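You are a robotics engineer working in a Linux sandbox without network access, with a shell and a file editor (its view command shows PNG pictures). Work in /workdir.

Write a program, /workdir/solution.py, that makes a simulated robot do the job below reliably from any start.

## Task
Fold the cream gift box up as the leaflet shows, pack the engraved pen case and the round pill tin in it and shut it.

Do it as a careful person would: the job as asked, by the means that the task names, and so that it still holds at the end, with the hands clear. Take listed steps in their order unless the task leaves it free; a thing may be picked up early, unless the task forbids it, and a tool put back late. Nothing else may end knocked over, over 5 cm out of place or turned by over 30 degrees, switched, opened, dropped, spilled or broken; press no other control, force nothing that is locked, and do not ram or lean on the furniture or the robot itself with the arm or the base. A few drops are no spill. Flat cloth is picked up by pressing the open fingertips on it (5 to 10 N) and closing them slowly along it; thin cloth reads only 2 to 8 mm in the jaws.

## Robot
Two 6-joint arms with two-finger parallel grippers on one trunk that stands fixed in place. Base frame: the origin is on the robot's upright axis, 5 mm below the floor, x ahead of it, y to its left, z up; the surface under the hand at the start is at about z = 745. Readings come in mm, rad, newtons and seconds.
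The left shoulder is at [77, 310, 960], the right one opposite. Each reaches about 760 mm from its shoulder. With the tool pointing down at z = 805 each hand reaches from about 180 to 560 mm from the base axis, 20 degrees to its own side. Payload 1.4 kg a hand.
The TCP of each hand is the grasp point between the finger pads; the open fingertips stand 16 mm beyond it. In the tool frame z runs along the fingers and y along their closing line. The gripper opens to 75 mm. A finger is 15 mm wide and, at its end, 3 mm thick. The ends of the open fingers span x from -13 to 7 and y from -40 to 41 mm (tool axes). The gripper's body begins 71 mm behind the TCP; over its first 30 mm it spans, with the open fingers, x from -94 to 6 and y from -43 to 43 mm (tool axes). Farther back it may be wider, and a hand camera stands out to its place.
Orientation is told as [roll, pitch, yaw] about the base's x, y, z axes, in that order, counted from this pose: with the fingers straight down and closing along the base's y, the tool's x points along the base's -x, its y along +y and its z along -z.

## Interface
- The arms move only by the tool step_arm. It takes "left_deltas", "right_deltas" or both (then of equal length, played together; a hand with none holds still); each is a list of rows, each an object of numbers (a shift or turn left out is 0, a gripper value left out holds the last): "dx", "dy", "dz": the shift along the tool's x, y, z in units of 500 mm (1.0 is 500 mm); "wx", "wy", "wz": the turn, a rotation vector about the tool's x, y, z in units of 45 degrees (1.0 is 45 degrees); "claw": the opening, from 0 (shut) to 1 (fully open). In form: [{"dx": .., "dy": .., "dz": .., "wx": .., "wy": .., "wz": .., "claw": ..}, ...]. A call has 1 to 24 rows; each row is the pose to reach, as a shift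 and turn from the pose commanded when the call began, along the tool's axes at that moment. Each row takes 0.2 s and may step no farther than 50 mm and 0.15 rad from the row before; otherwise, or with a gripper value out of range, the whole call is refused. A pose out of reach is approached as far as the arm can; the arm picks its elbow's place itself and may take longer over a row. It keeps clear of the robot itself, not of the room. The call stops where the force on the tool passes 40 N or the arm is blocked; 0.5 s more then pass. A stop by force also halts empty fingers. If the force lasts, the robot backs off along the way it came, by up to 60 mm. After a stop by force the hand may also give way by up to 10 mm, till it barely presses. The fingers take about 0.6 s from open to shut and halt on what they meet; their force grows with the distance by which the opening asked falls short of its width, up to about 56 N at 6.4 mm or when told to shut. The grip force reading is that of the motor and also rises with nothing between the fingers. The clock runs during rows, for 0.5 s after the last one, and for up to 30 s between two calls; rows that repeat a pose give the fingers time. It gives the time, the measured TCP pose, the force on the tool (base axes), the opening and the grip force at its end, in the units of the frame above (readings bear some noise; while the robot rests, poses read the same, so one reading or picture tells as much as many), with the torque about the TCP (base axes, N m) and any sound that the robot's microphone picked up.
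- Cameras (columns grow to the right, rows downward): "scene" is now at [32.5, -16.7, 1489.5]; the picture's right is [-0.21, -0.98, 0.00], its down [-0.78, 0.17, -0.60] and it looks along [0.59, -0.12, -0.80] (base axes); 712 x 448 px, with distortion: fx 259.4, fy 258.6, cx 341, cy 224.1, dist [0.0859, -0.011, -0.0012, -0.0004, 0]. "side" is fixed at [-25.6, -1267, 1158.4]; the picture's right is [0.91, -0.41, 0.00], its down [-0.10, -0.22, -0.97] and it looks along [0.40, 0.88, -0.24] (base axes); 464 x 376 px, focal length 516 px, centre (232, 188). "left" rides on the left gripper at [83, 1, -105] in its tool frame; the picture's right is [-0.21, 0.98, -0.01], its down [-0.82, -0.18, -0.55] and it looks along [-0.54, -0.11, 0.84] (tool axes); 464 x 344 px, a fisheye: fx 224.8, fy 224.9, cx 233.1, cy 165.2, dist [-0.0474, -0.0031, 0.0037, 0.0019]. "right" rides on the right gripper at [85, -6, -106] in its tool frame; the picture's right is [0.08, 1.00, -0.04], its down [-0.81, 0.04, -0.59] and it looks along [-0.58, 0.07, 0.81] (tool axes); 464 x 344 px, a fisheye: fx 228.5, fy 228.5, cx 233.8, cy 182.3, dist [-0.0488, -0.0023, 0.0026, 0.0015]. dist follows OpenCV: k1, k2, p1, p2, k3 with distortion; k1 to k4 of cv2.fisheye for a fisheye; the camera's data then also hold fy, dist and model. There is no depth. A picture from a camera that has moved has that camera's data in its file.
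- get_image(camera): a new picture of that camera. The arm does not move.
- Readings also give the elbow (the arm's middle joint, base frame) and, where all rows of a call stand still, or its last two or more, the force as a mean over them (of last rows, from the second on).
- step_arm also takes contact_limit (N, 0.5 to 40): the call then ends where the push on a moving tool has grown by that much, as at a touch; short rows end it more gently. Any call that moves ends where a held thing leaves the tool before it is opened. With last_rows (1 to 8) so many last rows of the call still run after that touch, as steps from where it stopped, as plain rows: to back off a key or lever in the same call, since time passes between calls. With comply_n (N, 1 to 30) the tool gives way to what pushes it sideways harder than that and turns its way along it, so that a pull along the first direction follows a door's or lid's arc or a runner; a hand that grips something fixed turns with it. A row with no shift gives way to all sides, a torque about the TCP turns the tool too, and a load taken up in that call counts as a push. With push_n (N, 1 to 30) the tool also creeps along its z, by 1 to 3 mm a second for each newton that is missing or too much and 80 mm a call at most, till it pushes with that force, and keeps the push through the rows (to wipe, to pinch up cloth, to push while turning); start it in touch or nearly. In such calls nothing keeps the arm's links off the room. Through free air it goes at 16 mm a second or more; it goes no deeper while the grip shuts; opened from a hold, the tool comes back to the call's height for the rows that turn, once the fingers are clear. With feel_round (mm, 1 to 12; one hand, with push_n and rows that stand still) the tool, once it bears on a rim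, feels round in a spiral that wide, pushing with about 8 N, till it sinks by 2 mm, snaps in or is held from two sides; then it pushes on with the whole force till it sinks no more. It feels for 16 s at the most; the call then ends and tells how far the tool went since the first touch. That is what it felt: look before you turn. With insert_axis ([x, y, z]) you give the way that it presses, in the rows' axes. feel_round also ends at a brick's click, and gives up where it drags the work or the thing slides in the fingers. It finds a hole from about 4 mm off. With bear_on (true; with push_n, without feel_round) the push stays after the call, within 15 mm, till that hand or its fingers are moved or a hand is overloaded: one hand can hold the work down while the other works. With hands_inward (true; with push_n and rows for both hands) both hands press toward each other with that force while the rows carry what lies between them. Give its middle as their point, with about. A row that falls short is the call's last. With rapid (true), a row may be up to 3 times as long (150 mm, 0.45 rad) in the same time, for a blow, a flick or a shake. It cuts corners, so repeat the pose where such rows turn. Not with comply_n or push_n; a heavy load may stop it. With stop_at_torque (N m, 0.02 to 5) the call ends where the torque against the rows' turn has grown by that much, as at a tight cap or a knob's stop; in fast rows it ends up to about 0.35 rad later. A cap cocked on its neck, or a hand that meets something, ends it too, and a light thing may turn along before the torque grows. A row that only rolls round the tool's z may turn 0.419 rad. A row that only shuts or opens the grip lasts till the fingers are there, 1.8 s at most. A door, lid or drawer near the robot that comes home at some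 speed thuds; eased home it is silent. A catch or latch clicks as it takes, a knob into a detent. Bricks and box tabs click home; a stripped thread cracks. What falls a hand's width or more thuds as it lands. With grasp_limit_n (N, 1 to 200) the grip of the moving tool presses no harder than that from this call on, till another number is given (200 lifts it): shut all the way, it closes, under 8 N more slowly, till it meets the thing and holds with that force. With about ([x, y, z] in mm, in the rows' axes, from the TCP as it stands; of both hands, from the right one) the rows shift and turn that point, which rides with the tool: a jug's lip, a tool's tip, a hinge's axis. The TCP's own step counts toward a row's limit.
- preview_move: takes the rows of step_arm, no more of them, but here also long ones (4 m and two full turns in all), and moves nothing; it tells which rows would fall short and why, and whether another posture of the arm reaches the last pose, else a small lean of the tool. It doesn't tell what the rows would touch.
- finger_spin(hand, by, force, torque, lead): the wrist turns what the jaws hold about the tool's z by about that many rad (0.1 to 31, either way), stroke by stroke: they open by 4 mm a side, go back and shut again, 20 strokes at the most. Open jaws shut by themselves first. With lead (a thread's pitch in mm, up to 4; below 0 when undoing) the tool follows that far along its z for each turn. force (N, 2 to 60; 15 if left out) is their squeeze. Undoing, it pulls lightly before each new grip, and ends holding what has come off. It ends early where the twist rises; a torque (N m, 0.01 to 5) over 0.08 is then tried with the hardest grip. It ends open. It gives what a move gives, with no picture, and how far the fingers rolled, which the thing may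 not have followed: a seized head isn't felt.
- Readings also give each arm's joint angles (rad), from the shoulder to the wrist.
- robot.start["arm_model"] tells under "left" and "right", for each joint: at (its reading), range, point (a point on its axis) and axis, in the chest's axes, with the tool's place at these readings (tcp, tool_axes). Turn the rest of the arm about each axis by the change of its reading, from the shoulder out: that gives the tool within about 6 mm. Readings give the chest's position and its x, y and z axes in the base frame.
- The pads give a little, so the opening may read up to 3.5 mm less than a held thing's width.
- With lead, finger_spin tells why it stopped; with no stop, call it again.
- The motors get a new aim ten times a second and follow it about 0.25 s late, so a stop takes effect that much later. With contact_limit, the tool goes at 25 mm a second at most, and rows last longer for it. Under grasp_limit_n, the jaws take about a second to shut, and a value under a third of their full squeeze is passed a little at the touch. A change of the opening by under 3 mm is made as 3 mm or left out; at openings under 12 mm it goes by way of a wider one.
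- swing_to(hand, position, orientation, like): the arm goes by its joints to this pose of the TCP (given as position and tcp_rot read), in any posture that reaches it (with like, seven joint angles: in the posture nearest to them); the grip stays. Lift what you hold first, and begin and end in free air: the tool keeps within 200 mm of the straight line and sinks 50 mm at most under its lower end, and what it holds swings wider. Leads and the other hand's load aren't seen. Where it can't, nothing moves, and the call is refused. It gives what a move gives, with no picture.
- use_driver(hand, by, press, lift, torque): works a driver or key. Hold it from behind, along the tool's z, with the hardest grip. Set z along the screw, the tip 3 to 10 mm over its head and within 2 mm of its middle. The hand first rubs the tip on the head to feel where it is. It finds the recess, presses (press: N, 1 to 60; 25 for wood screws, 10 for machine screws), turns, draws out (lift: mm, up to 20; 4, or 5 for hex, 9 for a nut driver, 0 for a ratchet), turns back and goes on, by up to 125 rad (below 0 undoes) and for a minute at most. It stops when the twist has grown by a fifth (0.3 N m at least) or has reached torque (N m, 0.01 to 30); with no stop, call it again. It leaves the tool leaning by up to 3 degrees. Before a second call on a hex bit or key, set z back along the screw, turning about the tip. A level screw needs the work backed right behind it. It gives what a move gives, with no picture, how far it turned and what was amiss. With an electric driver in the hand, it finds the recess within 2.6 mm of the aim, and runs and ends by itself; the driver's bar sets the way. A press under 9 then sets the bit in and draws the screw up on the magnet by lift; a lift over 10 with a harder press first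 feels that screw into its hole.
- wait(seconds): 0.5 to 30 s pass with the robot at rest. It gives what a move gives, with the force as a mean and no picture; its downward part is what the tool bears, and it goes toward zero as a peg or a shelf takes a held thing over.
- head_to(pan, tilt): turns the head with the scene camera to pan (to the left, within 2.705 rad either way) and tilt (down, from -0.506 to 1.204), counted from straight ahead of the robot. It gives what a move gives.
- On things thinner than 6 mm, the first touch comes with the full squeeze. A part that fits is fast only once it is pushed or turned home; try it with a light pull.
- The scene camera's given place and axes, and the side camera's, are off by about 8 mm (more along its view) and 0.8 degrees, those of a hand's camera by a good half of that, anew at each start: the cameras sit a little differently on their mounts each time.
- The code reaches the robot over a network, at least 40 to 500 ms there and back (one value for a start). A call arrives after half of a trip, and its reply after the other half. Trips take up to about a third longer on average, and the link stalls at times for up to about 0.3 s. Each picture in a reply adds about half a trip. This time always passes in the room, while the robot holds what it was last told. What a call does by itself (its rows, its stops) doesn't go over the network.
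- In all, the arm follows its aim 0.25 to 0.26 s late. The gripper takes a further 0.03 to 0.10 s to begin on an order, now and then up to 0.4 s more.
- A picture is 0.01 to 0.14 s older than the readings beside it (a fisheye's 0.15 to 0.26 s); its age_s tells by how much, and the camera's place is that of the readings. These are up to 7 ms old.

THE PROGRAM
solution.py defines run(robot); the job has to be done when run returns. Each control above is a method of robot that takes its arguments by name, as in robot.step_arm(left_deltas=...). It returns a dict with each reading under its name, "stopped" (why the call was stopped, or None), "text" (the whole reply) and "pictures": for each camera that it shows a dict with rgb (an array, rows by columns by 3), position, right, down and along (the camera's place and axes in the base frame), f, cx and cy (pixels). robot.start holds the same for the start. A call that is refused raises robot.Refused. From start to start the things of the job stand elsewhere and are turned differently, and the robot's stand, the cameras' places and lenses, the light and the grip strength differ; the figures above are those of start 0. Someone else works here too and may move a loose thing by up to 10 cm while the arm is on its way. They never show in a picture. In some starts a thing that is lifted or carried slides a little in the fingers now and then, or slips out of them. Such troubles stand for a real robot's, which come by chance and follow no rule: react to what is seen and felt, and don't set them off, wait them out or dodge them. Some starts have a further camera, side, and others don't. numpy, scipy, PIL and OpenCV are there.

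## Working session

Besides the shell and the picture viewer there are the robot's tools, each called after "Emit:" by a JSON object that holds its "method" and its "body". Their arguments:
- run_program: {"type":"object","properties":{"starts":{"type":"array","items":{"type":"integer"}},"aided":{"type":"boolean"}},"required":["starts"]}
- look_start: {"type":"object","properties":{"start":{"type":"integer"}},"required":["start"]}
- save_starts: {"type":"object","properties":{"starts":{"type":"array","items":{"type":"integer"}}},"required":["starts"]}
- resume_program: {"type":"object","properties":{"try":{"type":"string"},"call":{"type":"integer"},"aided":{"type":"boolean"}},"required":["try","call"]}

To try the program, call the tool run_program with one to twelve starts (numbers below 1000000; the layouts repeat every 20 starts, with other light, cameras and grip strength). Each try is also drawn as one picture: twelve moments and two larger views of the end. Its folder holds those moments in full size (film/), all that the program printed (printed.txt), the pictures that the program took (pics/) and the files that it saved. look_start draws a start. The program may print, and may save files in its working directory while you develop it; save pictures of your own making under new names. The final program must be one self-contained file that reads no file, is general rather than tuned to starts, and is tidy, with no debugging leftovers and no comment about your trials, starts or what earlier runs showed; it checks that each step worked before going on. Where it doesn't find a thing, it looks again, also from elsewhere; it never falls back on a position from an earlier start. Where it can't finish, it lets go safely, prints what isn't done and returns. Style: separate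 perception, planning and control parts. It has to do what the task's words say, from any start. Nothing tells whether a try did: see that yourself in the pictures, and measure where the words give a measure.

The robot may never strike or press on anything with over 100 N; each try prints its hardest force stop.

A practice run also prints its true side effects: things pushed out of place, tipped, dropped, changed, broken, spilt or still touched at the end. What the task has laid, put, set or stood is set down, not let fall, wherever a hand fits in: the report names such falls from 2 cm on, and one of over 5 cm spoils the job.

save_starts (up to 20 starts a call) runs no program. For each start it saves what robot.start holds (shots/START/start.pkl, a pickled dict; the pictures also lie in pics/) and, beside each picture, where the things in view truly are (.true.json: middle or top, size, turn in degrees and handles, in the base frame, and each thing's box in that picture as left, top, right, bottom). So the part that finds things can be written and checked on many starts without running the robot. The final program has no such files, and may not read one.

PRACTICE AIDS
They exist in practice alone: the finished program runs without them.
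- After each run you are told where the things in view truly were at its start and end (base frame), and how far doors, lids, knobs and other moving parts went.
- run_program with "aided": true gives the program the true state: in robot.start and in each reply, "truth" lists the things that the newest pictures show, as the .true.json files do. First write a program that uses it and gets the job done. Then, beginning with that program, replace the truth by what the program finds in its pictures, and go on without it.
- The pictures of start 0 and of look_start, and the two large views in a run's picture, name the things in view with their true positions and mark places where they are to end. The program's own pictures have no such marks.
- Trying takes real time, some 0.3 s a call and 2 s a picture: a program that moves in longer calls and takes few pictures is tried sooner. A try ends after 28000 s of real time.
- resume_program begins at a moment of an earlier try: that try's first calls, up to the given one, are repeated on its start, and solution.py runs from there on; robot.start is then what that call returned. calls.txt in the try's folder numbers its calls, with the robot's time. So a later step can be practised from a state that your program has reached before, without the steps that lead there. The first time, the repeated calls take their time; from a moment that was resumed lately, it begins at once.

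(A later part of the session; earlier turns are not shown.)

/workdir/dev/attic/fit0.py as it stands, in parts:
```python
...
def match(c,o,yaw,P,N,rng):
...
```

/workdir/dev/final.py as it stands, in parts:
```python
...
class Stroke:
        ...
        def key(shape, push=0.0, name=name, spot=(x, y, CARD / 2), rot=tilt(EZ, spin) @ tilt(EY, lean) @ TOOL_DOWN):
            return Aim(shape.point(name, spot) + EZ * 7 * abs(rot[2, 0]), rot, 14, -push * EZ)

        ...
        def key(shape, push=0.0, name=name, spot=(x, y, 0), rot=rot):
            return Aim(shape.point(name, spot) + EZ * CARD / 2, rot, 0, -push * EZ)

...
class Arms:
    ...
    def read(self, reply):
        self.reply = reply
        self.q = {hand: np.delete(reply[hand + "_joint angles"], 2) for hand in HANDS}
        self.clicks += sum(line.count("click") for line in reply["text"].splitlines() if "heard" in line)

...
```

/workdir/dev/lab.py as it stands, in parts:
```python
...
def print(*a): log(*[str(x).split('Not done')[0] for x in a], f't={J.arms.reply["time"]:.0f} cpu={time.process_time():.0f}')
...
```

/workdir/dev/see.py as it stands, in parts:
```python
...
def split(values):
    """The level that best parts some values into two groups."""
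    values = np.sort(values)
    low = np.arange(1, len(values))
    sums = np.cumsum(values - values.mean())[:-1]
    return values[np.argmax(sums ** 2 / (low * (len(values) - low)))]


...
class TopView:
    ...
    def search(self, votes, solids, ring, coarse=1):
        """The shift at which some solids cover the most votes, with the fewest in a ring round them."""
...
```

Emit:
{"method": "run_program", "body": {"starts": [2,5,17,7], "aided": true}}

```text
start 2: the program ran to its end; ended at 1980 s after 734 calls; force stops 0; side effects: none; picture: runs/063_start2/film.png
truly, at the start (base frame, mm): cream gift box middle [381.0, 112.0, 740.0], turned -168.0 degrees; engraved pen case middle [459.0, -290.0, 749.0], turned 173.0 degrees; cream gift box inside top [381.0, 110.0, 742.0], turned -168.0 degrees; round pill tin middle [393.0, 386.0, 748.0], turned 4.0 degrees; cream gift box wall top middle [354.0, 241.0, 740.0], turned to -0.0 degrees (shut 90.0, open 0.0); cream gift box front wall middle [360.0, 215.0, 740.0], turned to -0.0 degrees (shut 90.0, open 0.0); cream gift box inner wall middle [349.0, 267.0, 740.0], turned to 0.0 degrees (shut 90.0, open 0.0); cream gift box left front ear middle [478.0, 242.0, 740.0], turned to -0.0 degrees (shut 90.0, open 0.0); cream gift box right front ear middle [240.0, 193.0, 740.0], turned to -0.0 degrees (shut 90.0, open 0.0); cream gift box left side middle [500.0, 136.0, 740.0], turned to 0.0 degrees (shut 90.0, open 0.0); cream gift box right side middle [262.0, 88.0, 740.0], turned to 0.0 degrees (shut 90.0, open 0.0); cream gift box back wall middle [402.0, 9.0, 740.0], turned to -0.0 degrees (shut 90.0, open 0.0); cream gift box left back ear middle [521.0, 34.0, 740.0], turned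 to 0.0 degrees (shut 90.0, open 0.0); cream gift box right back ear middle [283.0, -15.0, 740.0], turned to 0.0 degrees (shut 90.0, open 0.0); cream gift box lid flap middle [441.0, -182.0, 740.0], turned to 0.0 degrees (shut 90.0, open 0.0); cream gift box lid middle [422.0, -89.0, 740.0], turned to 0.0 degrees (shut 90.0, open 0.0)
truly, at the end (base frame, mm): cream gift box middle [383.0, 86.0, 740.0], turned 179.0 degrees; engraved pen case middle [459.0, -290.0, 749.0], turned 173.0 degrees; cream gift box inside top [383.0, 84.0, 742.0], turned 179.0 degrees; round pill tin middle [393.0, 386.0, 748.0], turned 4.0 degrees; cream gift box lid flap middle [381.0, -188.0, 843.0], turned to 17.1 degrees (shut 90.0, open 0.0); cream gift box wall top middle [384.0, 164.0, 788.0], turned to 74.4 degrees (shut 90.0, open 0.0); cream gift box front wall middle [384.0, 168.0, 764.0], turned to 89.6 degrees (shut 90.0, open 0.0); cream gift box inner wall middle [384.0, 161.0, 766.0], turned to 104.4 degrees (shut 90.0, open 0.0); cream gift box left front ear middle [453.0, 163.0, 764.0], turned to 89.7 degrees (shut 90.0, open 0.0); cream gift box right front ear middle [315.0, 165.0, 764.0], turned to 89.7 degrees (shut 90.0, open 0.0); cream gift box lid middle [381.0, -106.0, 796.0], turned to -0.9 degrees (shut 90.0, open 0.0); cream gift box left lid wing middle [487.0, -104.0, 809.0], turned to 47.8 degrees (shut 90.0, open 0.0)
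truly, parts that move: cream gift box wall top turns from 90 (shut) to 0 (open) degrees: -0 at the start, -1.4 to 91.3 on the way, 74.4 at the end; cream gift box front wall turns from 90 (shut) to 0 (open) degrees: -0 at the start, -1.2 to 91.4 on the way, 89.6 at the end; cream gift box inner wall turns from 90 (shut) to 0 (open) degrees: 0 at the start, 0 to 107.9 on the way, 104.4 at the end; cream gift box left front ear turns from 90 (shut) to 0 (open) degrees: -0 at the start, -4.8 to 156.5 on the way, 89.7 at the end; cream gift box right front ear turns from 90 (shut) to 0 (open) degrees: -0 at the start, -1.6 to 157 on the way, 89.7 at the end; cream gift box left side turns from 90 (shut) to 0 (open) degrees: 0 at the start, 0 to 136.7 on the way, 88.5 at the end; cream gift box right side turns from 90 (shut) to 0 (open) degrees: 0 at the start, 0 to 135.1 on the way, 88.5 at the end; cream gift box back wall turns from 90 (shut) to 0 (open) degrees: -0 at the start, -0.6 to 77.2 on the way, 27.3 at the end

start 5: the program ran to its end; ended at 1932 s after 816 calls; force stops 0; side effects: gift box hangs over the edge; picture: runs/063_start5/film.png
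truly, at the start (base frame, mm): cream gift box middle [483.0, 115.0, 744.0], turned -178.0 degrees; engraved pen case middle [570.0, -352.0, 753.0], turned -76.0 degrees; cream gift box inside top [483.0, 113.0, 746.0], turned -178.0 degrees; round pill tin middle [433.0, 456.0, 753.0], turned 110.0 degrees; cream gift box right back ear middle [364.0, -2.0, 744.0], turned to 0.0 degrees (shut 90.0, open 0.0); cream gift box right lid wing middle [377.0, -114.0, 744.0], turned to 0.0 degrees (shut 90.0, open 0.0); cream gift box right side middle [361.0, 112.0, 744.0], turned to 0.0 degrees (shut 90.0, open 0.0); cream gift box right front ear middle [358.0, 225.0, 744.0], turned to -0.0 degrees (shut 90.0, open 0.0); cream gift box back wall middle [486.0, 1.0, 744.0], turned to -0.0 degrees (shut 90.0, open 0.0); cream gift box lid middle [489.0, -108.0, 744.0], turned to 0.0 degrees (shut 90.0, open 0.0); cream gift box front wall middle [480.0, 229.0, 744.0], turned to -0.0 degrees (shut 90.0, open 0.0); cream gift box wall top middle [479.0, 258.0, 744.0], turned to -0.0 degrees (shut 90.0, open 0.0); cream gift box lid flap middle [492.0, -212.0, 744.0], turned to 0.0 degrees (shut 90.0, open 0.0); cream gift box inner wall middle [478.0, 287.0, 744.0], turned to -0.0 degrees (shut 90.0, open 0.0); cream gift box left lid wing middle [600.0, -108.0, 744.0], turned to 0.0 degrees (shut 90.0, open 0.0); cream gift box left back ear middle [608.0, 5.0, 744.0], turned to 0.0 degrees (shut 90.0, open 0.0)
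truly, at the end (base frame, mm): cream gift box middle [338.0, 151.0, 744.0], turned -171.0 degrees; engraved pen case middle [338.0, 107.0, 756.0], turned -171.0 degrees; cream gift box inside top [338.0, 150.0, 746.0], turned -171.0 degrees; round pill tin middle [330.0, 183.0, 756.0], turned 89.0 degrees; cream gift box inner wall middle [317.0, 283.0, 778.0], turned to 61.9 degrees (shut 90.0, open 0.0); cream gift box left front ear middle [390.0, 256.0, 770.0], turned to 70.2 degrees (shut 90.0, open 0.0); cream gift box wall top middle [315.0, 291.0, 752.0], turned to 46.4 degrees (shut 90.0, open 0.0); cream gift box lid flap middle [325.0, 234.0, 767.0], turned to 72.9 degrees (shut 90.0, open 0.0); cream gift box front wall middle [320.0, 264.0, 747.0], turned to 5.8 degrees (shut 90.0, open 0.0); cream gift box right front ear middle [255.0, 234.0, 770.0], turned to 70.2 degrees (shut 90.0, open 0.0); cream gift box lid middle [339.0, 147.0, 792.0], turned to 91.7 degrees (shut 90.0, open 0.0); cream gift box left lid wing middle [426.0, 164.0, 772.0], turned to 95.7 degrees (shut 90.0, open 0.0); cream gift box left side middle [432.0, 167.0, 770.0], turned to 90.2 degrees (shut 90.0, open 0.0)
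truly, parts that move: cream gift box right back ear turns from 90 (shut) to 0 (open) degrees: 0 at the start, -13.1 to 156.9 on the way, 105.8 at the end; cream gift box right lid wing turns from 90 (shut) to 0 (open) degrees: 0 at the start, 0 to 155.3 on the way, 88 at the end; cream gift box right side turns from 90 (shut) to 0 (open) degrees: 0 at the start, 0 to 140.8 on the way, 90.2 at the end; cream gift box right front ear turns from 90 (shut) to 0 (open) degrees: -0 at the start, -13.2 to 156.5 on the way, 70.2 at the end; cream gift box back wall turns from 90 (shut) to 0 (open) degrees: -0 at the start, -0.8 to 94.3 on the way, 90.9 at the end; cream gift box lid turns from 90 (shut) to 0 (open) degrees: 0 at the start, -2 to 93.5 on the way, 91.7 at the end; cream gift box front wall turns from 90 (shut) to 0 (open) degrees: -0 at the start, -0.8 to 90 on the way, 5.8 at the end; cream gift box wall top turns from 90 (shut) to 0 (open) degrees: -0 at the start, -1.1 to 87.4 on the way, 46.4 at the end

start 17: the program ran to its end; ended at 1438 s after 646 calls; force stops 5, the hardest at 58 N; side effects: none; picture: runs/063_start17/film.png
truly, at the start (base frame, mm): cream gift box middle [424.0, 104.0, 737.0], turned 24.0 degrees; engraved pen case middle [435.0, -277.0, 746.0], turned -1.0 degrees; cream gift box inside top [423.0, 106.0, 739.0], turned 24.0 degrees; round pill tin middle [569.0, 345.0, 746.0], turned -81.0 degrees; cream gift box left front ear middle [351.0, -51.0, 737.0], turned to -0.0 degrees (shut 90.0, open 0.0); cream gift box left side middle [305.0, 51.0, 737.0], turned to 0.0 degrees (shut 90.0, open 0.0); cream gift box wall top middle [481.0, -24.0, 737.0], turned to -0.0 degrees (shut 90.0, open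 0.0); cream gift box inner wall middle [493.0, -51.0, 737.0], turned to -0.0 degrees (shut 90.0, open 0.0); cream gift box lid flap middle [294.0, 394.0, 737.0], turned to 0.0 degrees (shut 90.0, open 0.0); cream gift box front wall middle [469.0, 3.0, 737.0], turned to -0.0 degrees (shut 90.0, open 0.0); cream gift box left back ear middle [261.0, 152.0, 737.0], turned to 0.0 degrees (shut 90.0, open 0.0); cream gift box lid middle [336.0, 302.0, 737.0], turned to -0.0 degrees (shut 90.0, open 0.0); cream gift box left lid wing middle [225.0, 256.0, 737.0], turned to 0.0 degrees (shut 90.0, open 0.0); cream gift box right lid wing middle [443.0, 354.0, 737.0], turned to 0.0 degrees (shut 90.0, open 0.0); cream gift box back wall middle [379.0, 205.0, 737.0], turned to -0.0 degrees (shut 90.0, open 0.0); cream gift box right front ear middle [588.0, 56.0, 737.0], turned to -0.0 degrees (shut 90.0, open 0.0)
truly, at the end (base frame, mm): cream gift box middle [377.0, 6.0, 737.0], turned -2.0 degrees; engraved pen case middle [435.0, -277.0, 746.0], turned -1.0 degrees; cream gift box inside top [377.0, 7.0, 739.0], turned -2.0 degrees; round pill tin middle [569.0, 345.0, 746.0], turned -81.0 degrees; cream gift box lid flap middle [389.0, 323.0, 737.0], turned to 0.0 degrees (shut 90.0, open 0.0); cream gift box lid middle [385.0, 222.0, 737.0], turned to -0.0 degrees (shut 90.0, open 0.0); cream gift box right lid wing middle [505.0, 221.0, 737.0], turned to 0.0 degrees (shut 90.0, open 0.0); cream gift box left lid wing middle [266.0, 230.0, 737.0], turned to 0.0 degrees (shut 90.0, open 0.0)
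truly, parts that move: cream gift box left front ear turns from 90 (shut) to 0 (open) degrees: -0 at the start, -14.4 to 156.4 on the way, 86 at the end; cream gift box left side turns from 90 (shut) to 0 (open) degrees: 0 at the start, 0 to 141.5 on the way, 80.1 at the end; cream gift box wall top turns from 90 (shut) to 0 (open) degrees: -0 at the start, -3.4 to 93.4 on the way, 37.1 at the end; cream gift box inner wall turns from 90 (shut) to 0 (open) degrees: -0 at the start, -0 to 117.3 on the way, 67.8 at the end; cream gift box lid flap turns from 90 (shut) to 0 (open) degrees: 0 at the start, 0 to 0 on the way, 0 at the end; cream gift box front wall turns from 90 (shut) to 0 (open) degrees: -0 at the start, -1 to 91 on the way, 12.5 at the end; cream gift box left back ear turns from 90 (shut) to 0 (open) degrees: 0 at the start, -14.4 to 156.6 on the way, 88.7 at the end; cream gift box lid turns from 90 (shut) to 0 (open) degrees: -0 at the start, -0.1 to 0.3 on the way, -0 at the end

start 7: the program ran to its end; ended at 1559 s after 643 calls; force stops 1, the hardest at 40 N; side effects: none; picture: runs/063_start7/film.png
truly, at the start (base frame, mm): cream gift box middle [360.0, 168.0, 750.0], turned 171.0 degrees; engraved pen case middle [490.0, -247.0, 759.0], turned 24.0 degrees; cream gift box inside top [360.0, 166.0, 752.0], turned 171.0 degrees; round pill tin middle [209.0, 352.0, 759.0], turned 171.0 degrees; cream gift box right front ear middle [262.0, 291.0, 750.0], turned to -0.0 degrees (shut 90.0, open 0.0); cream gift box front wall middle [378.0, 275.0, 750.0], turned to -0.0 degrees (shut 90.0, open 0.0); cream gift box right side middle [245.0, 186.0, 750.0], turned to 0.0 degrees (shut 90.0, open 0.0); cream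 gift box wall top middle [383.0, 305.0, 750.0], turned to -0.0 degrees (shut 90.0, open 0.0); cream gift box inner wall middle [387.0, 334.0, 750.0], turned to -0.0 degrees (shut 90.0, open 0.0); cream gift box right back ear middle [228.0, 80.0, 750.0], turned to 0.0 degrees (shut 90.0, open 0.0); cream gift box left front ear middle [493.0, 253.0, 750.0], turned to -0.0 degrees (shut 90.0, open 0.0); cream gift box back wall middle [343.0, 60.0, 750.0], turned to -0.0 degrees (shut 90.0, open 0.0); cream gift box left side middle [476.0, 149.0, 750.0], turned to 0.0 degrees (shut 90.0, open 0.0); cream gift box lid flap middle [310.0, -139.0, 750.0], turned to 0.0 degrees (shut 90.0, open 0.0); cream gift box left back ear middle [458.0, 43.0, 750.0], turned to 0.0 degrees (shut 90.0, open 0.0); cream gift box right lid wing middle [220.0, -28.0, 750.0], turned to 0.0 degrees (shut 90.0, open 0.0)
truly, at the end (base frame, mm): cream gift box middle [408.0, 170.0, 751.0], turned 177.0 degrees; engraved pen case middle [490.0, -247.0, 759.0], turned 24.0 degrees; cream gift box inside top [408.0, 168.0, 752.0], turned 177.0 degrees; round pill tin middle [209.0, 352.0, 759.0], turned 171.0 degrees; cream gift box inner wall middle [415.0, 301.0, 791.0], turned to 74.1 degrees (shut 90.0, open 0.0); cream gift box wall top middle [416.0, 307.0, 764.0], turned to 21.6 degrees (shut 90.0, open 0.0); cream gift box right front ear middle [344.0, 251.0, 783.0], turned to 90.2 degrees (shut 90.0, open 0.0); cream gift box left front ear middle [479.0, 244.0, 782.0], turned to 89.8 degrees (shut 90.0, open 0.0); cream gift box front wall middle [414.0, 278.0, 756.0], turned to 12.4 degrees (shut 90.0, open 0.0); cream gift box right side middle [312.0, 175.0, 777.0], turned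 to 77.0 degrees (shut 90.0, open 0.0); cream gift box left side middle [502.0, 165.0, 777.0], turned to 80.9 degrees (shut 90.0, open 0.0)
truly, parts that move: cream gift box right front ear turns from 90 (shut) to 0 (open) degrees: -0 at the start, -13.6 to 157.1 on the way, 90.2 at the end; cream gift box front wall turns from 90 (shut) to 0 (open) degrees: -0 at the start, -0.8 to 91.7 on the way, 12.4 at the end; cream gift box right side turns from 90 (shut) to 0 (open) degrees: 0 at the start, 0 to 141.2 on the way, 77 at the end; cream gift box wall top turns from 90 (shut) to 0 (open) degrees: -0 at the start, -4.6 to 89 on the way, 21.6 at the end; cream gift box inner wall turns from 90 (shut) to 0 (open) degrees: -0 at the start, -0 to 127 on the way, 74.1 at the end; cream gift box right back ear turns from 90 (shut) to 0 (open) degrees: 0 at the start, -13.6 to 156.6 on the way, 84.6 at the end; cream gift box left front ear turns from 90 (shut) to 0 (open) degrees: -0 at the start, -4.1 to 156.6 on the way, 89.8 at the end; cream gift box back wall turns from 90 (shut) to 0 (open) degrees: -0 at the start, -0.7 to 2.8 on the way, -0 at the end
```

```bash
cd /workdir/dev && cat > out <<'E'
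# out N [all]: the last N runs; steps that went as planned are shortened unless "all" is given
for r in $(bash /workdir/dev/last ${1:-1}); do echo "== $(basename $r)"; python - $r/out.txt $2 <<'P'
import sys,re
L=open(sys.argv[1]).read().split('\n'); key=lambda l:l.split(' ')[0]
for i,l in enumerate(L):
    l=re.sub(r'\[ ','[',re.sub(r'\.0?([], ])',r'\1',re.sub(' +',' ',l))).replace('stopped in row ','').replace(' hand)',')')
    off=[abs(int(a)-int(b)) for k,a,b in re.findall(r'(\S+)=(-?\d+)(?:\^\d+)?~(-?\d+)',l) if k not in('top','inner')]
    plain=re.match(r'lift|turn|rais:|\[',l) and not re.search(r'STOP|MOVED|misfit|poserr| at |see|none',l) and max(off,default=0)<8 and (l[0]=='[' or key(l) not in map(key,L[:i]+L[i+1:]))
    if plain and len(sys.argv)<3: print(key(l).split('>')[0].replace('lift','l').replace('turn','t') if l[0]!='[' else '>'+l.split('>')[1].split(']')[0]+l[l.rindex('#'):],end=' ')
    elif i==0 and len(sys.argv)<3: print(re.sub(r'\.\d+','',l[10:]))
    elif l: print(l)
P
done
E
bash out 4
```

```text
== 063_start2
cal [196 163 46] [377 115 739] 12 99496687799699677767877998777 #107 see case [9 -2] see tin [-3 2] 
l:s+ rais:s+ l:s- rais:s- t:fe+ >388,90,3#237 t:fe- >314,94,5#269 t:be+ >379,92,2#301 t:be- lift:inner l19 -> inner=8^24 #340
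lift:inner l19 -> inner=15^35~12 #358
raise_front l25/19 -> front=45^89 inner=11^24~15 #381
crease_top l8/25 -> front=38 top=52^91 inner=12~8 #401
curl_inner l23/22 STOP#427(1 (left): the held thing ) STOP#430(1 (left): the held thing ) -> front=90 top=73~83 inner=106~98 s+=88 s-=88 #442
lift:w+ r25 -> w+=5^23 #463
lift:w+ r25 -> w+=21^45 #484
lift:w- r14 -> w-=0^12 #503
lift:w- r14 -> w-=0^12 #522
lift:w- r15 -> w-=3^13 #541
lift:w- r11 -> w-=19^41 #562
l:flap raise_back r12/14 -> back=24^77 #607
fold:w+ r23/23 -> w+=45^81~36 #638
fold:w+ r25/25 -> w+=45^79~39 #668
fold:w+ r16/25 -> w+=46^81~37 #700
fold:w+ r14/25 -> back=27 w+=48^84~39 #730
Stopped because the wing+ doesn't stay up t=1980 cpu=46
== 063_start5
cal [192 175 51] [490 114 742] 2 95969898998666789897996888966 #105 see case [7 -0] see tin [-3 1] 
l:s- rais:s- >396,91,-2#166 l:s+ rais:s+ t:fe+ t:fe- >374,10,1#271 t:be+ t:be- lift:inner l18 -> inner=8^25~5 #326
lift:inner l19 -> inner=15^36~12 #342
raise_front l25/13 -> front=44^87 inner=12^23 #365
>375,60,0#378 crease_top l7/25 -> front=39 top=49^87~53 inner=12~6 #396
curl_inner l14/15 STOP#424(1 (left): the held thing ) STOP#426(1 (left): the held thing ) -> front=90 top=70~80 inner=109~98 s+=88 s-=88 #438
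l:w+ >427,101,5#471 l:w- l:flap raise_back r25/19 -> back=22^79 #533
>383,112,-13#546 fold:w+ r19/20 -> w+=97^170~100 #575
>365,115,13#587 fold:w- r23/24 -> back=25 w-=89^155 #613
fold:flap r25/24 -> flap=56^101 #634
shut r25/24 see case [7 -0] <pen case>550,-355> see case/r [1 -16] see case [6 -3] -> #651
<pen case>515,-285> see case/r [0 1] see case [9 -2] -> #666
<pen case>370,77> see case/r [11 0] see case [-2 0] -> #682
see tin [-3 1] <pill tin>355,142> see tin/l [-1 -1] see tin [-5 2] -> #698
see case [-2 0] see tin [-5 2] shut r25/21 -> front=16^57~49 back=92 lid=84~79 flap=81^114~0 s+=87~84 fe+=72^89~88 be+=113~89 s-=87~77 fe-=72^92~86 be-=114~90 poserr[-9.4 -1.5] at 353,113,12 misfit[5.2 0 ] #727
shut r25/21 MOVED? 5 -> front=7^54~48 back=89~75 lid=94 flap=72^114 be+=101^113~89 be-=101^114~90 poserr[-15.5 10.6] at 345,129,12 #755
shut r25/24 -> front=20~49 back=82^91~69 lid=58^94~72 flap=66^109 be+=88^101 s-=85~82 be-=89^101 poserr[-1 11.7] at 354,149,9 #783
shut r21/24 -> front=6^30~49 top=46~64 back=91 lid=92~81 flap=73^111~-1 s+=90~80 be+=106~89 s-=90~24 be-=106~90 poserr[-17.5 -1.8] at 329,150,9 #812
Stopped because the lid doesn't stay shut t=1932 cpu=66
== 063_start7
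cal [181 164 54] [363 173 745] -8 99676767879867997967989798789 #105 see case [4 -1] see tin [-0 0] 
l:s+ [rais:s+>drag327,45,-26] -> at 328,76,-18 #140
rais:s+ >376,66,-20#181 lift:s- l20 STOP#189(1 (left): the force on th) -> s-=0 #198
lift:s- l22 -> s-=13^38 #216
rais:s- >359,84,-6#259 t:fe+ t:fe- t:be+ >378,141,-1#330 t:be- l:inner raise_front l25/8 -> front=47^91 be+=89~93 at 384,150,-2 #392
[crease_top>none] crease_top l3/25 -> front=40 top=46^84~50 #410
curl_inner l14/11 STOP#436(1 (left): the held thing ) STOP#437(6 (left): the held thing ) -> front=52^92~48 top=48^89~97 inner=64^111~13 be+=86~89 s-=82~76 at 393,161,-4 #449
curl_inner l13/11 -> front=52^89~39 top=20^48~82 inner=67^112~17 s-=82^92~76 #488
curl_inner l13/11 -> front=21^66 top=22^60~71 inner=73^124~18 s-=81~76 #519
raise_front l6/8 STOP#531(the card is not between the fingers) -> front=13^22 top=21^56~69 inner=73^126~21 #543
raise_front l6/8 STOP#555(the card is not between the fingers) -> front=13 top=21^56~64 inner=72^126~25 be-=87 #567
raise_front l7/8 STOP#579(the card is not between the fingers) -> front=12~16 top=21^48~63 inner=73^112~26 #591
[raise_front>none] raise_front l5/8 STOP#603(the card is not between the fingers) -> front=12~16 top=22^53~65 inner=74^121~27 s-=77~74 #615
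[raise_front>none] raise_front l5/8 STOP#627(the card is not between the fingers) -> front=12~17 top=22^56~62 inner=74^127~28 #639
Stopped because the front wall doesn't lock t=1558 cpu=56
== 063_start17
cal [206 168 53] [427 104 736 ] 204 76667764974756655866899687957 #104 see case [1 -5] see tin [1 -3] 
l:s+ rais:s+ l:s- rais:s- t:fe+ >372,-31,185#237 t:fe- >368,10,174#270 t:be+ t:be- lift:inner r17 -> inner=9^25 #329
lift:inner r17 -> inner=15^36 #347
raise_front r16/17 -> front=45^86 inner=12^25~15 #370
>375,-60,180#383 crease_top r2/25 -> front=37 top=53^93 inner=12~7 fe-=90^99~94 #401
curl_inner r14/15 -> front=52^91~48 top=41^79~97 inner=68^117~10 s+=80^92~72 fe-=87^112~94 #447
curl_inner r24/16 STOP#469(1 (right): the force on t) STOP#470(8 (right): the force on t) STOP#471(8 (right): the force on t) STOP#472(7 (right): the force on t) STOP#473(8 (right): the force on t) STOP#478(out of reach) -> front=16^86 top=37^60~6 inner=68^100~97 s+=80^92~76 fe+=84^131~87 at 376,10,178 #490
raise_front r6/13 STOP#503(the card is not between the fingers) -> front=13 inner=67^111~96 #516
raise_front r6/8 STOP#529(the card is not between the fingers) -> front=13 inner=67^111~93 #541
raise_front r6/8 STOP#554(the card is not between the fingers) -> front=12 inner=67^111~93 #566
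raise_front r5/12 STOP#579(the card is not between the fingers) -> front=12~16 inner=67^111~95 #592
raise_front r6/8 STOP#605(the card is not between the fingers) -> front=12~17 top=37^72~-0 inner=68^111~102 #617
raise_front r5/8 STOP#630(the card is not between the fingers) -> front=12~17 inner=68^112~102 #642
Stopped because the front wall doesn't lock t=1438 cpu=46
```

```bash
cd /workdir/dev && wc -l kin.py shape.py cam.py see.py plan.py ctl.py act.py job.py && cat act.py
```

```text
   186 kin.py
   239 shape.py
    47 cam.py
   461 see.py
   575 plan.py
   125 ctl.py
   234 act.py
   195 job.py
  2062 total


class Hands:
    """Carries out the planned strokes."""

    FULL_GRIP = 200

    def __init__(self, arms, planner, world):
        self.arms, self.planner, self.world = arms, planner, world
        self.hold = None

    def go(self, hand, aim, box=None):
        arms = self.arms
        start, goal = arms.joints(hand, arms.aim[hand]), arms.joints(hand, aim)
        if np.abs(goal - start).max() > 0.01:
            route = self.planner.route(hand, start, goal, aim.gap, box or self.world.box, arms.balls(other(hand)))
            if route is None:
                raise Stopped("no free way for the " + hand + " hand")
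            arms.travel(hand, route, aim.gap)

    def hover(self, stroke):
        self.go(stroke.hand, *stroke.keys[0])

    def park(self, hand, box=None):
        self.go(hand, self.arms.models[hand].aim(READY, self.arms.aim[hand].gap), box)
        self.arms.settle(hand)

    def leave(self, *strokes):
        for stroke in strokes:
            self.park(stroke.hand, stroke.keys[-1][1])

    def let_go(self):
        """Opens both hands, draws them out of whatever they touch and takes them away."""
        arms = self.arms
        hands = sorted(HANDS, key=lambda hand: self.hold is not None and self.hold.hand == hand)
        self.hold = None
        for hand in hands:
            here = arms.at(hand)
            if self.world.box and here.tip[2] < self.world.box.origin[2] + 260:
                loose = here.but(gap=min(here.gap + 16, OPENING) if here.gap > 1 else 0)
                ways = [[loose.moved(-out * here.rot[:, 2]), loose.moved(up * EZ - out * here.rot[:, 2])]
                        for out, up in ((35, 55), (15, 60), (35, 20), (0, 50), (0, 20))]
                way = next((way for way in ways if all(leeway(*arms.models[hand].joints(aim)) > 0 for aim in way)), ways[-1])
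                with suppress(Stopped):
                    arms.move({hand: [here, loose, loose]}, grasp_limit_n=self.FULL_GRIP)
                with suppress(Stopped):
                    arms.move({hand: way}, step=10)
        for hand in hands * 2:
            with suppress(Stopped):
                self.park(hand)

    @contextmanager
    def holding(self, work, hold):
        """Brings the working hand to its start and away again, while the other one holds the blank down."""
        if hold:
            way = [hold.key(hold.first.toward(hold.shapes[0], share)) for share in np.linspace(0, 1, 4)]
            self.hold = hold
            self.arms.move({hold.hand: way + [hold.aims[1]]}, step=10)
        self.hover(work)
        yield
        self.leave(work)
        if self.hold:
            self.arms.move({hold.hand: way[::-1] + [hold.aims[0]]}, step=15)
            self.hold = None
            self.park(hold.hand, work.keys[-1][1].folded({"base": 0}))

    def braced(self, hand, aims, **options):
        """Moves the working hand while the holding hand takes up a share of its sideways push."""
        ways = {hand: aims}
        if self.hold:
            held = self.hold.aims[1]
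            ways[other(hand)] = [held.but(push=held.push - aim.push * [0.55, 0.55, 0]) for aim in aims]
        self.arms.move(ways, **options)

    def roll(self, stroke):
        arms, hand, pose = self.arms, stroke.hand, stroke.pose
        axis = unit(rotvec(pose(10, 0, 0, 0).rot @ pose(0, 0, 0, 0).rot.T))
        wide, span = stroke.length + 8, stroke.length - 1.5

        def rock(level, width, force, step):
            """Tips the hand until the finger on the card just bears most of the push, or just doesn't."""
            for _ in range(6):
                share = 0.5 - 1000 * (axis @ arms.reply[hand + "_torque"]) / width / max(arms.reply[hand + "_ft_force"][2], 5)
                if (share > 0.7) == (step > 0):
                    break
                level += step
                arms.move({hand: pose(level, 0, width, width, force)})
            return level

        level = -np.degrees(3.0 / wide)
        arms.move({hand: [pose(level, 0, wide, wide), pose(level, 0, wide, wide, 10)]}, step=5)
        level = rock(level, wide, 10, 0.9)
        arms.play({hand: [pose(level, 0, width, width, 10) for width in (wide - 3.2, wide - 6.4, span, span)]})
        arms.move({hand: pose(level - 0.8, 0, span, span, 27)})
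        level = rock(rock(level - 0.8, span, 27, -0.8), span, 27, 0.45)
        arms.play({hand: [pose(level, 0, span, span - 8, 27)]}, grasp_limit_n=17)
        for k, angle in enumerate((8, 20, stroke.top)):
            arms.move({hand: pose(angle, 0, span, span - 11.5 - 3.2 * k, 27 - k)}, step=4, rest=8 * (k == 2), grasp_limit_n=18 + k / 2)
        arms.move({hand: pose(stroke.top * 0.6, 0, span, arms.aim[hand].gap, 16)}, step=6)
        arms.play({hand: [pose(stroke.top * 0.6, 0, span + 8, span + 8, force) for force in (12, 8, 4, 0)]}, grasp_limit_n=self.FULL_GRIP)
        arms.move({hand: stroke.aims[-1]}, step=12)
        self.leave(stroke)

    def follow(self, work, limit):
        """Pushes a panel through its course, with as much force as the card needs, and tells that force."""
        arms, hand, shapes = self.arms, work.hand, work.shapes
        tips = np.array([work.key(shape, 0).tip for shape in shapes])
        run = np.r_[0, np.cumsum(np.linalg.norm(np.diff(tips, axis=0), axis=1))]
        self.braced(hand, [work.aims[1], work.key(shapes[0], 0), work.key(shapes[0], 1)], step=6)
        at, force, stalls = 0, 2.5, 0
        for _ in range(50):
            ahead = min(np.searchsorted(run, run[at] + 10), len(run) - 1)
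            self.braced(hand, [work.key(shapes[i], force) for i in ((at + ahead + 1) // 2, ahead)], step=8)
            passed = ((arms.at(hand).tip - tips) * np.gradient(tips, axis=0)).sum(1) > 0
            reached = next((i for i in range(max(at - 4, 0), len(run)) if not passed[i]), len(run) - 1)
            stalls += run[reached] - run[at] < 2 and force >= limit
            force = float(np.clip(force + np.clip((run[ahead] - run[reached]) * 0.17, -2.5, 2), 1, limit))
            at = reached
            if run[-1] - run[at] < 12:
                limit = min(limit, force + 2)
            if stalls == 2 or run[-1] - run[at] <= 2:
                break
        return force

    def hook(self, work, hold):
        with self.holding(work, hold):
            force, shapes = self.follow(work, 16), work.shapes
            self.braced(work.hand, [work.key(shapes[-1], force)], rest=12)
            self.braced(work.hand, [work.key(shapes[len(shapes) * 7 // 8], force / 2), work.key(shapes[len(shapes) * 3 // 4], 0),
                                    *work.aims[-2:]], step=8)

    def curl(self, work, hold):
        arms, hand = self.arms, work.hand
        with self.holding(work, hold):
            force = max(self.follow(work, 20), 12)
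            for share in np.linspace(0, 1, 6):
                shape = work.shapes[-1].toward(work.home, share)
                gap = (work.key(work.home, 0, 0).tip - work.key(shape, 0, 0).tip) @ shape.flat_axes("inner")[:, 0] + 3 * CARD
                with suppress(Stopped):
                    arms.move({hand: work.key(shape, 0, gap).but(push=-force * EZ)})
            for squeeze in (self.FULL_GRIP, self.FULL_GRIP, 12, 5):
                with suppress(Stopped):
                    arms.move({hand: work.key(work.home, 0, 10).but(gap=0)}, rest=5, grasp_limit_n=squeeze)
                if arms.clicks > 1:
                    break
            else:
                self.press_tabs(work, hold)
            arms.move({hand: [arms.aim[hand].but(gap=30)] * 3 + [work.aims[-1]]}, step=12, grasp_limit_n=self.FULL_GRIP)

    def press_tabs(self, work, hold):
        """The holding hand presses on the front wall's top until the tabs click, while the other keeps the wall shut."""
        arms, hand = self.arms, hold.hand
        for press in self.planner.choose(to_press_tabs(work))[0][1:]:
            self.hold = None
            arms.move({hand: [arms.aim[hand].relaxed(), hold.aims[0]]}, step=15)
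            self.hover(press)
            for force in (0, 8, 14, 19, 24, 28):
                if arms.clicks < 2:
                    arms.move({hand: press.key(work.home, force)}, step=8, rest=2)
            arms.move({hand: [press.key(work.home), press.aims[0]]}, step=10)
            self.park(hand, work.home)

    def pinch(self, work, hold=None):
        """Takes a panel between the fingers and leads it on; a fold is kept at its farthest for a while."""
        arms, hand, shapes, pushes = self.arms, work.hand, work.shapes, work.pushes
        with self.holding(work, hold):
            for aim in work.entry:
                arms.move({hand: aim}, step=7)
            arms.move({hand: work.entry[-1].but(gap=0)}, rest=1)
            if not 0.5 < arms.gap(hand) < 8:
                raise Stopped("the card is not between the fingers")
            farthest = np.argmax([sum(shape.angles.values()) for shape in shapes])
            for i in range(1, len(shapes)):
                way = [work.key(shapes[i - 1].toward(shapes[i], share), 0, 0, pushes[i - 1] * (1 - share) + pushes[i] * share)
                       for share in np.linspace(0, 1, 9)[1:]]
                self.braced(hand, way, step=10, rest=14 * (i == farthest))
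            arms.move({hand: [work.key(shapes[-1], 24)] * 3 + work.aims[-1:]}, step=10)

    def drag(self, *strokes):
        """Slides the flat blank along the table under the fingertips of both hands."""
        self.hover(strokes[0])
        start, goal, ways = strokes[0].shapes[0], strokes[0].shapes[-1], {}
        for stroke in strokes:
            way = [stroke.key(start.toward(goal, share), 10) for share in np.linspace(0, 1, 8)]
            pulled = [aim.but(push=aim.push + 3.5 * unit(aim.tip - before.tip)) for before, aim in zip(way, way[1:])]
            ways[stroke.hand] = [way[0].relaxed(), way[0], *pulled, way[-1], way[-1].relaxed(), stroke.aims[-1]]
        self.arms.move(ways, step=6)
        self.leave(*strokes)

    def shut(self, closer, tucker):
        arms, box = self.arms, self.world.box
        extra = {hand: np.zeros(3) for hand in HANDS}

        def both(closing, tucking):
            arms.move({closer.hand: closing, tucker.hand: tucking}, step=8)

        def insist(closing, tucking):
            """As both, with as much more push along the box and upward as the hands have so far lacked."""
            for hand in HANDS:
                extra[hand] = box.rot @ np.clip((extra[hand] + 0.7 * arms.shortfall(hand)) @ box.rot, [0, -10, -10], [0, 10, 10])
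            both(closing.but(push=closing.push + extra[closer.hand]), tucking.but(push=tucking.push + extra[tucker.hand]))

        def backing(force, off=0.0):
            return tucker.key(box, "front", 30, force, off)

        self.hover(closer)
        both(closer.aims[1], backing(0))
        both(closer.lifting + [closer.key(closer.upright, 2)], [backing(1)] * len(closer.lifting) + [backing(2)])
        both([closer.key(closed(box, max(lid, box.angles["lid"])), 3.5, 0.5) for lid in (10, 25, 40, 55, 66)],
             [backing(force) for force in (3.5, 3.5, 3, 2.5, 1.5)])
        both(closer.key(closed(box, 68), 3.6, -1.2), [backing(0, 35), tucker.key(closed(box, 68), "flap", 23, 0, 35)])
        extra[closer.hand] = arms.aim[closer.hand].push
        for lid, flap, force, off in ((69, None, 0, 15), (70, None, 0, 2), (70, 78, 1, 0), (70, 95, 2.5, 0), (70, 108, 3.5, 0),
                                      (72, 112, 3.5, 0), (75, 112, 3.5, 0), (78, 111, 3.5, 0), (81, 108, 3.5, 0), (82, 105, 3.5, 0)):
            insist(closer.key(closed(box, lid), force / 3, force), tucker.key(closed(box, lid, flap), "flap", 22, force, off))
        both(closer.key(closed(box, 83), 6), tucker.key(closed(box, 80, 100), "flap", 20, 0, 25))
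        both(closer.key(closed(box, 90), 8), arms.aim[tucker.hand].moved(40 * EZ))
        top = tucker.aims[-1].moved(-45 * EZ)
        both(arms.aim[closer.hand], [tucker.aims[-1], top, top.but(push=-8 * EZ)])
        both([closer.key(closed(box, 90)), closer.aims[-1]], [top, tucker.aims[-1]])
        self.leave(closer, tucker)

    def move_thing(self, stroke):
        arms, hand = self.arms, stroke.hand
        take, *carried, put, away = stroke.aims[1:]
        arms.move({hand: take}, step=10)
        arms.move({hand: take.but(gap=0)}, rest=4, grasp_limit_n=30)
        for way, step in ((carried, 15), ([put], 8)):
            if abs(arms.gap(hand) - carried[0].gap) > 11:
                raise Stopped("the thing is not between the fingers")
            arms.move({hand: [aim.but(gap=0) for aim in way]}, step=step, rest=1)
        wide = arms.gap(hand) + 13
        arms.move({hand: [aim.but(gap=wide) for aim in (put, put, put, away)]}, step=12, grasp_limit_n=self.FULL_GRIP)
        self.leave(stroke)
```

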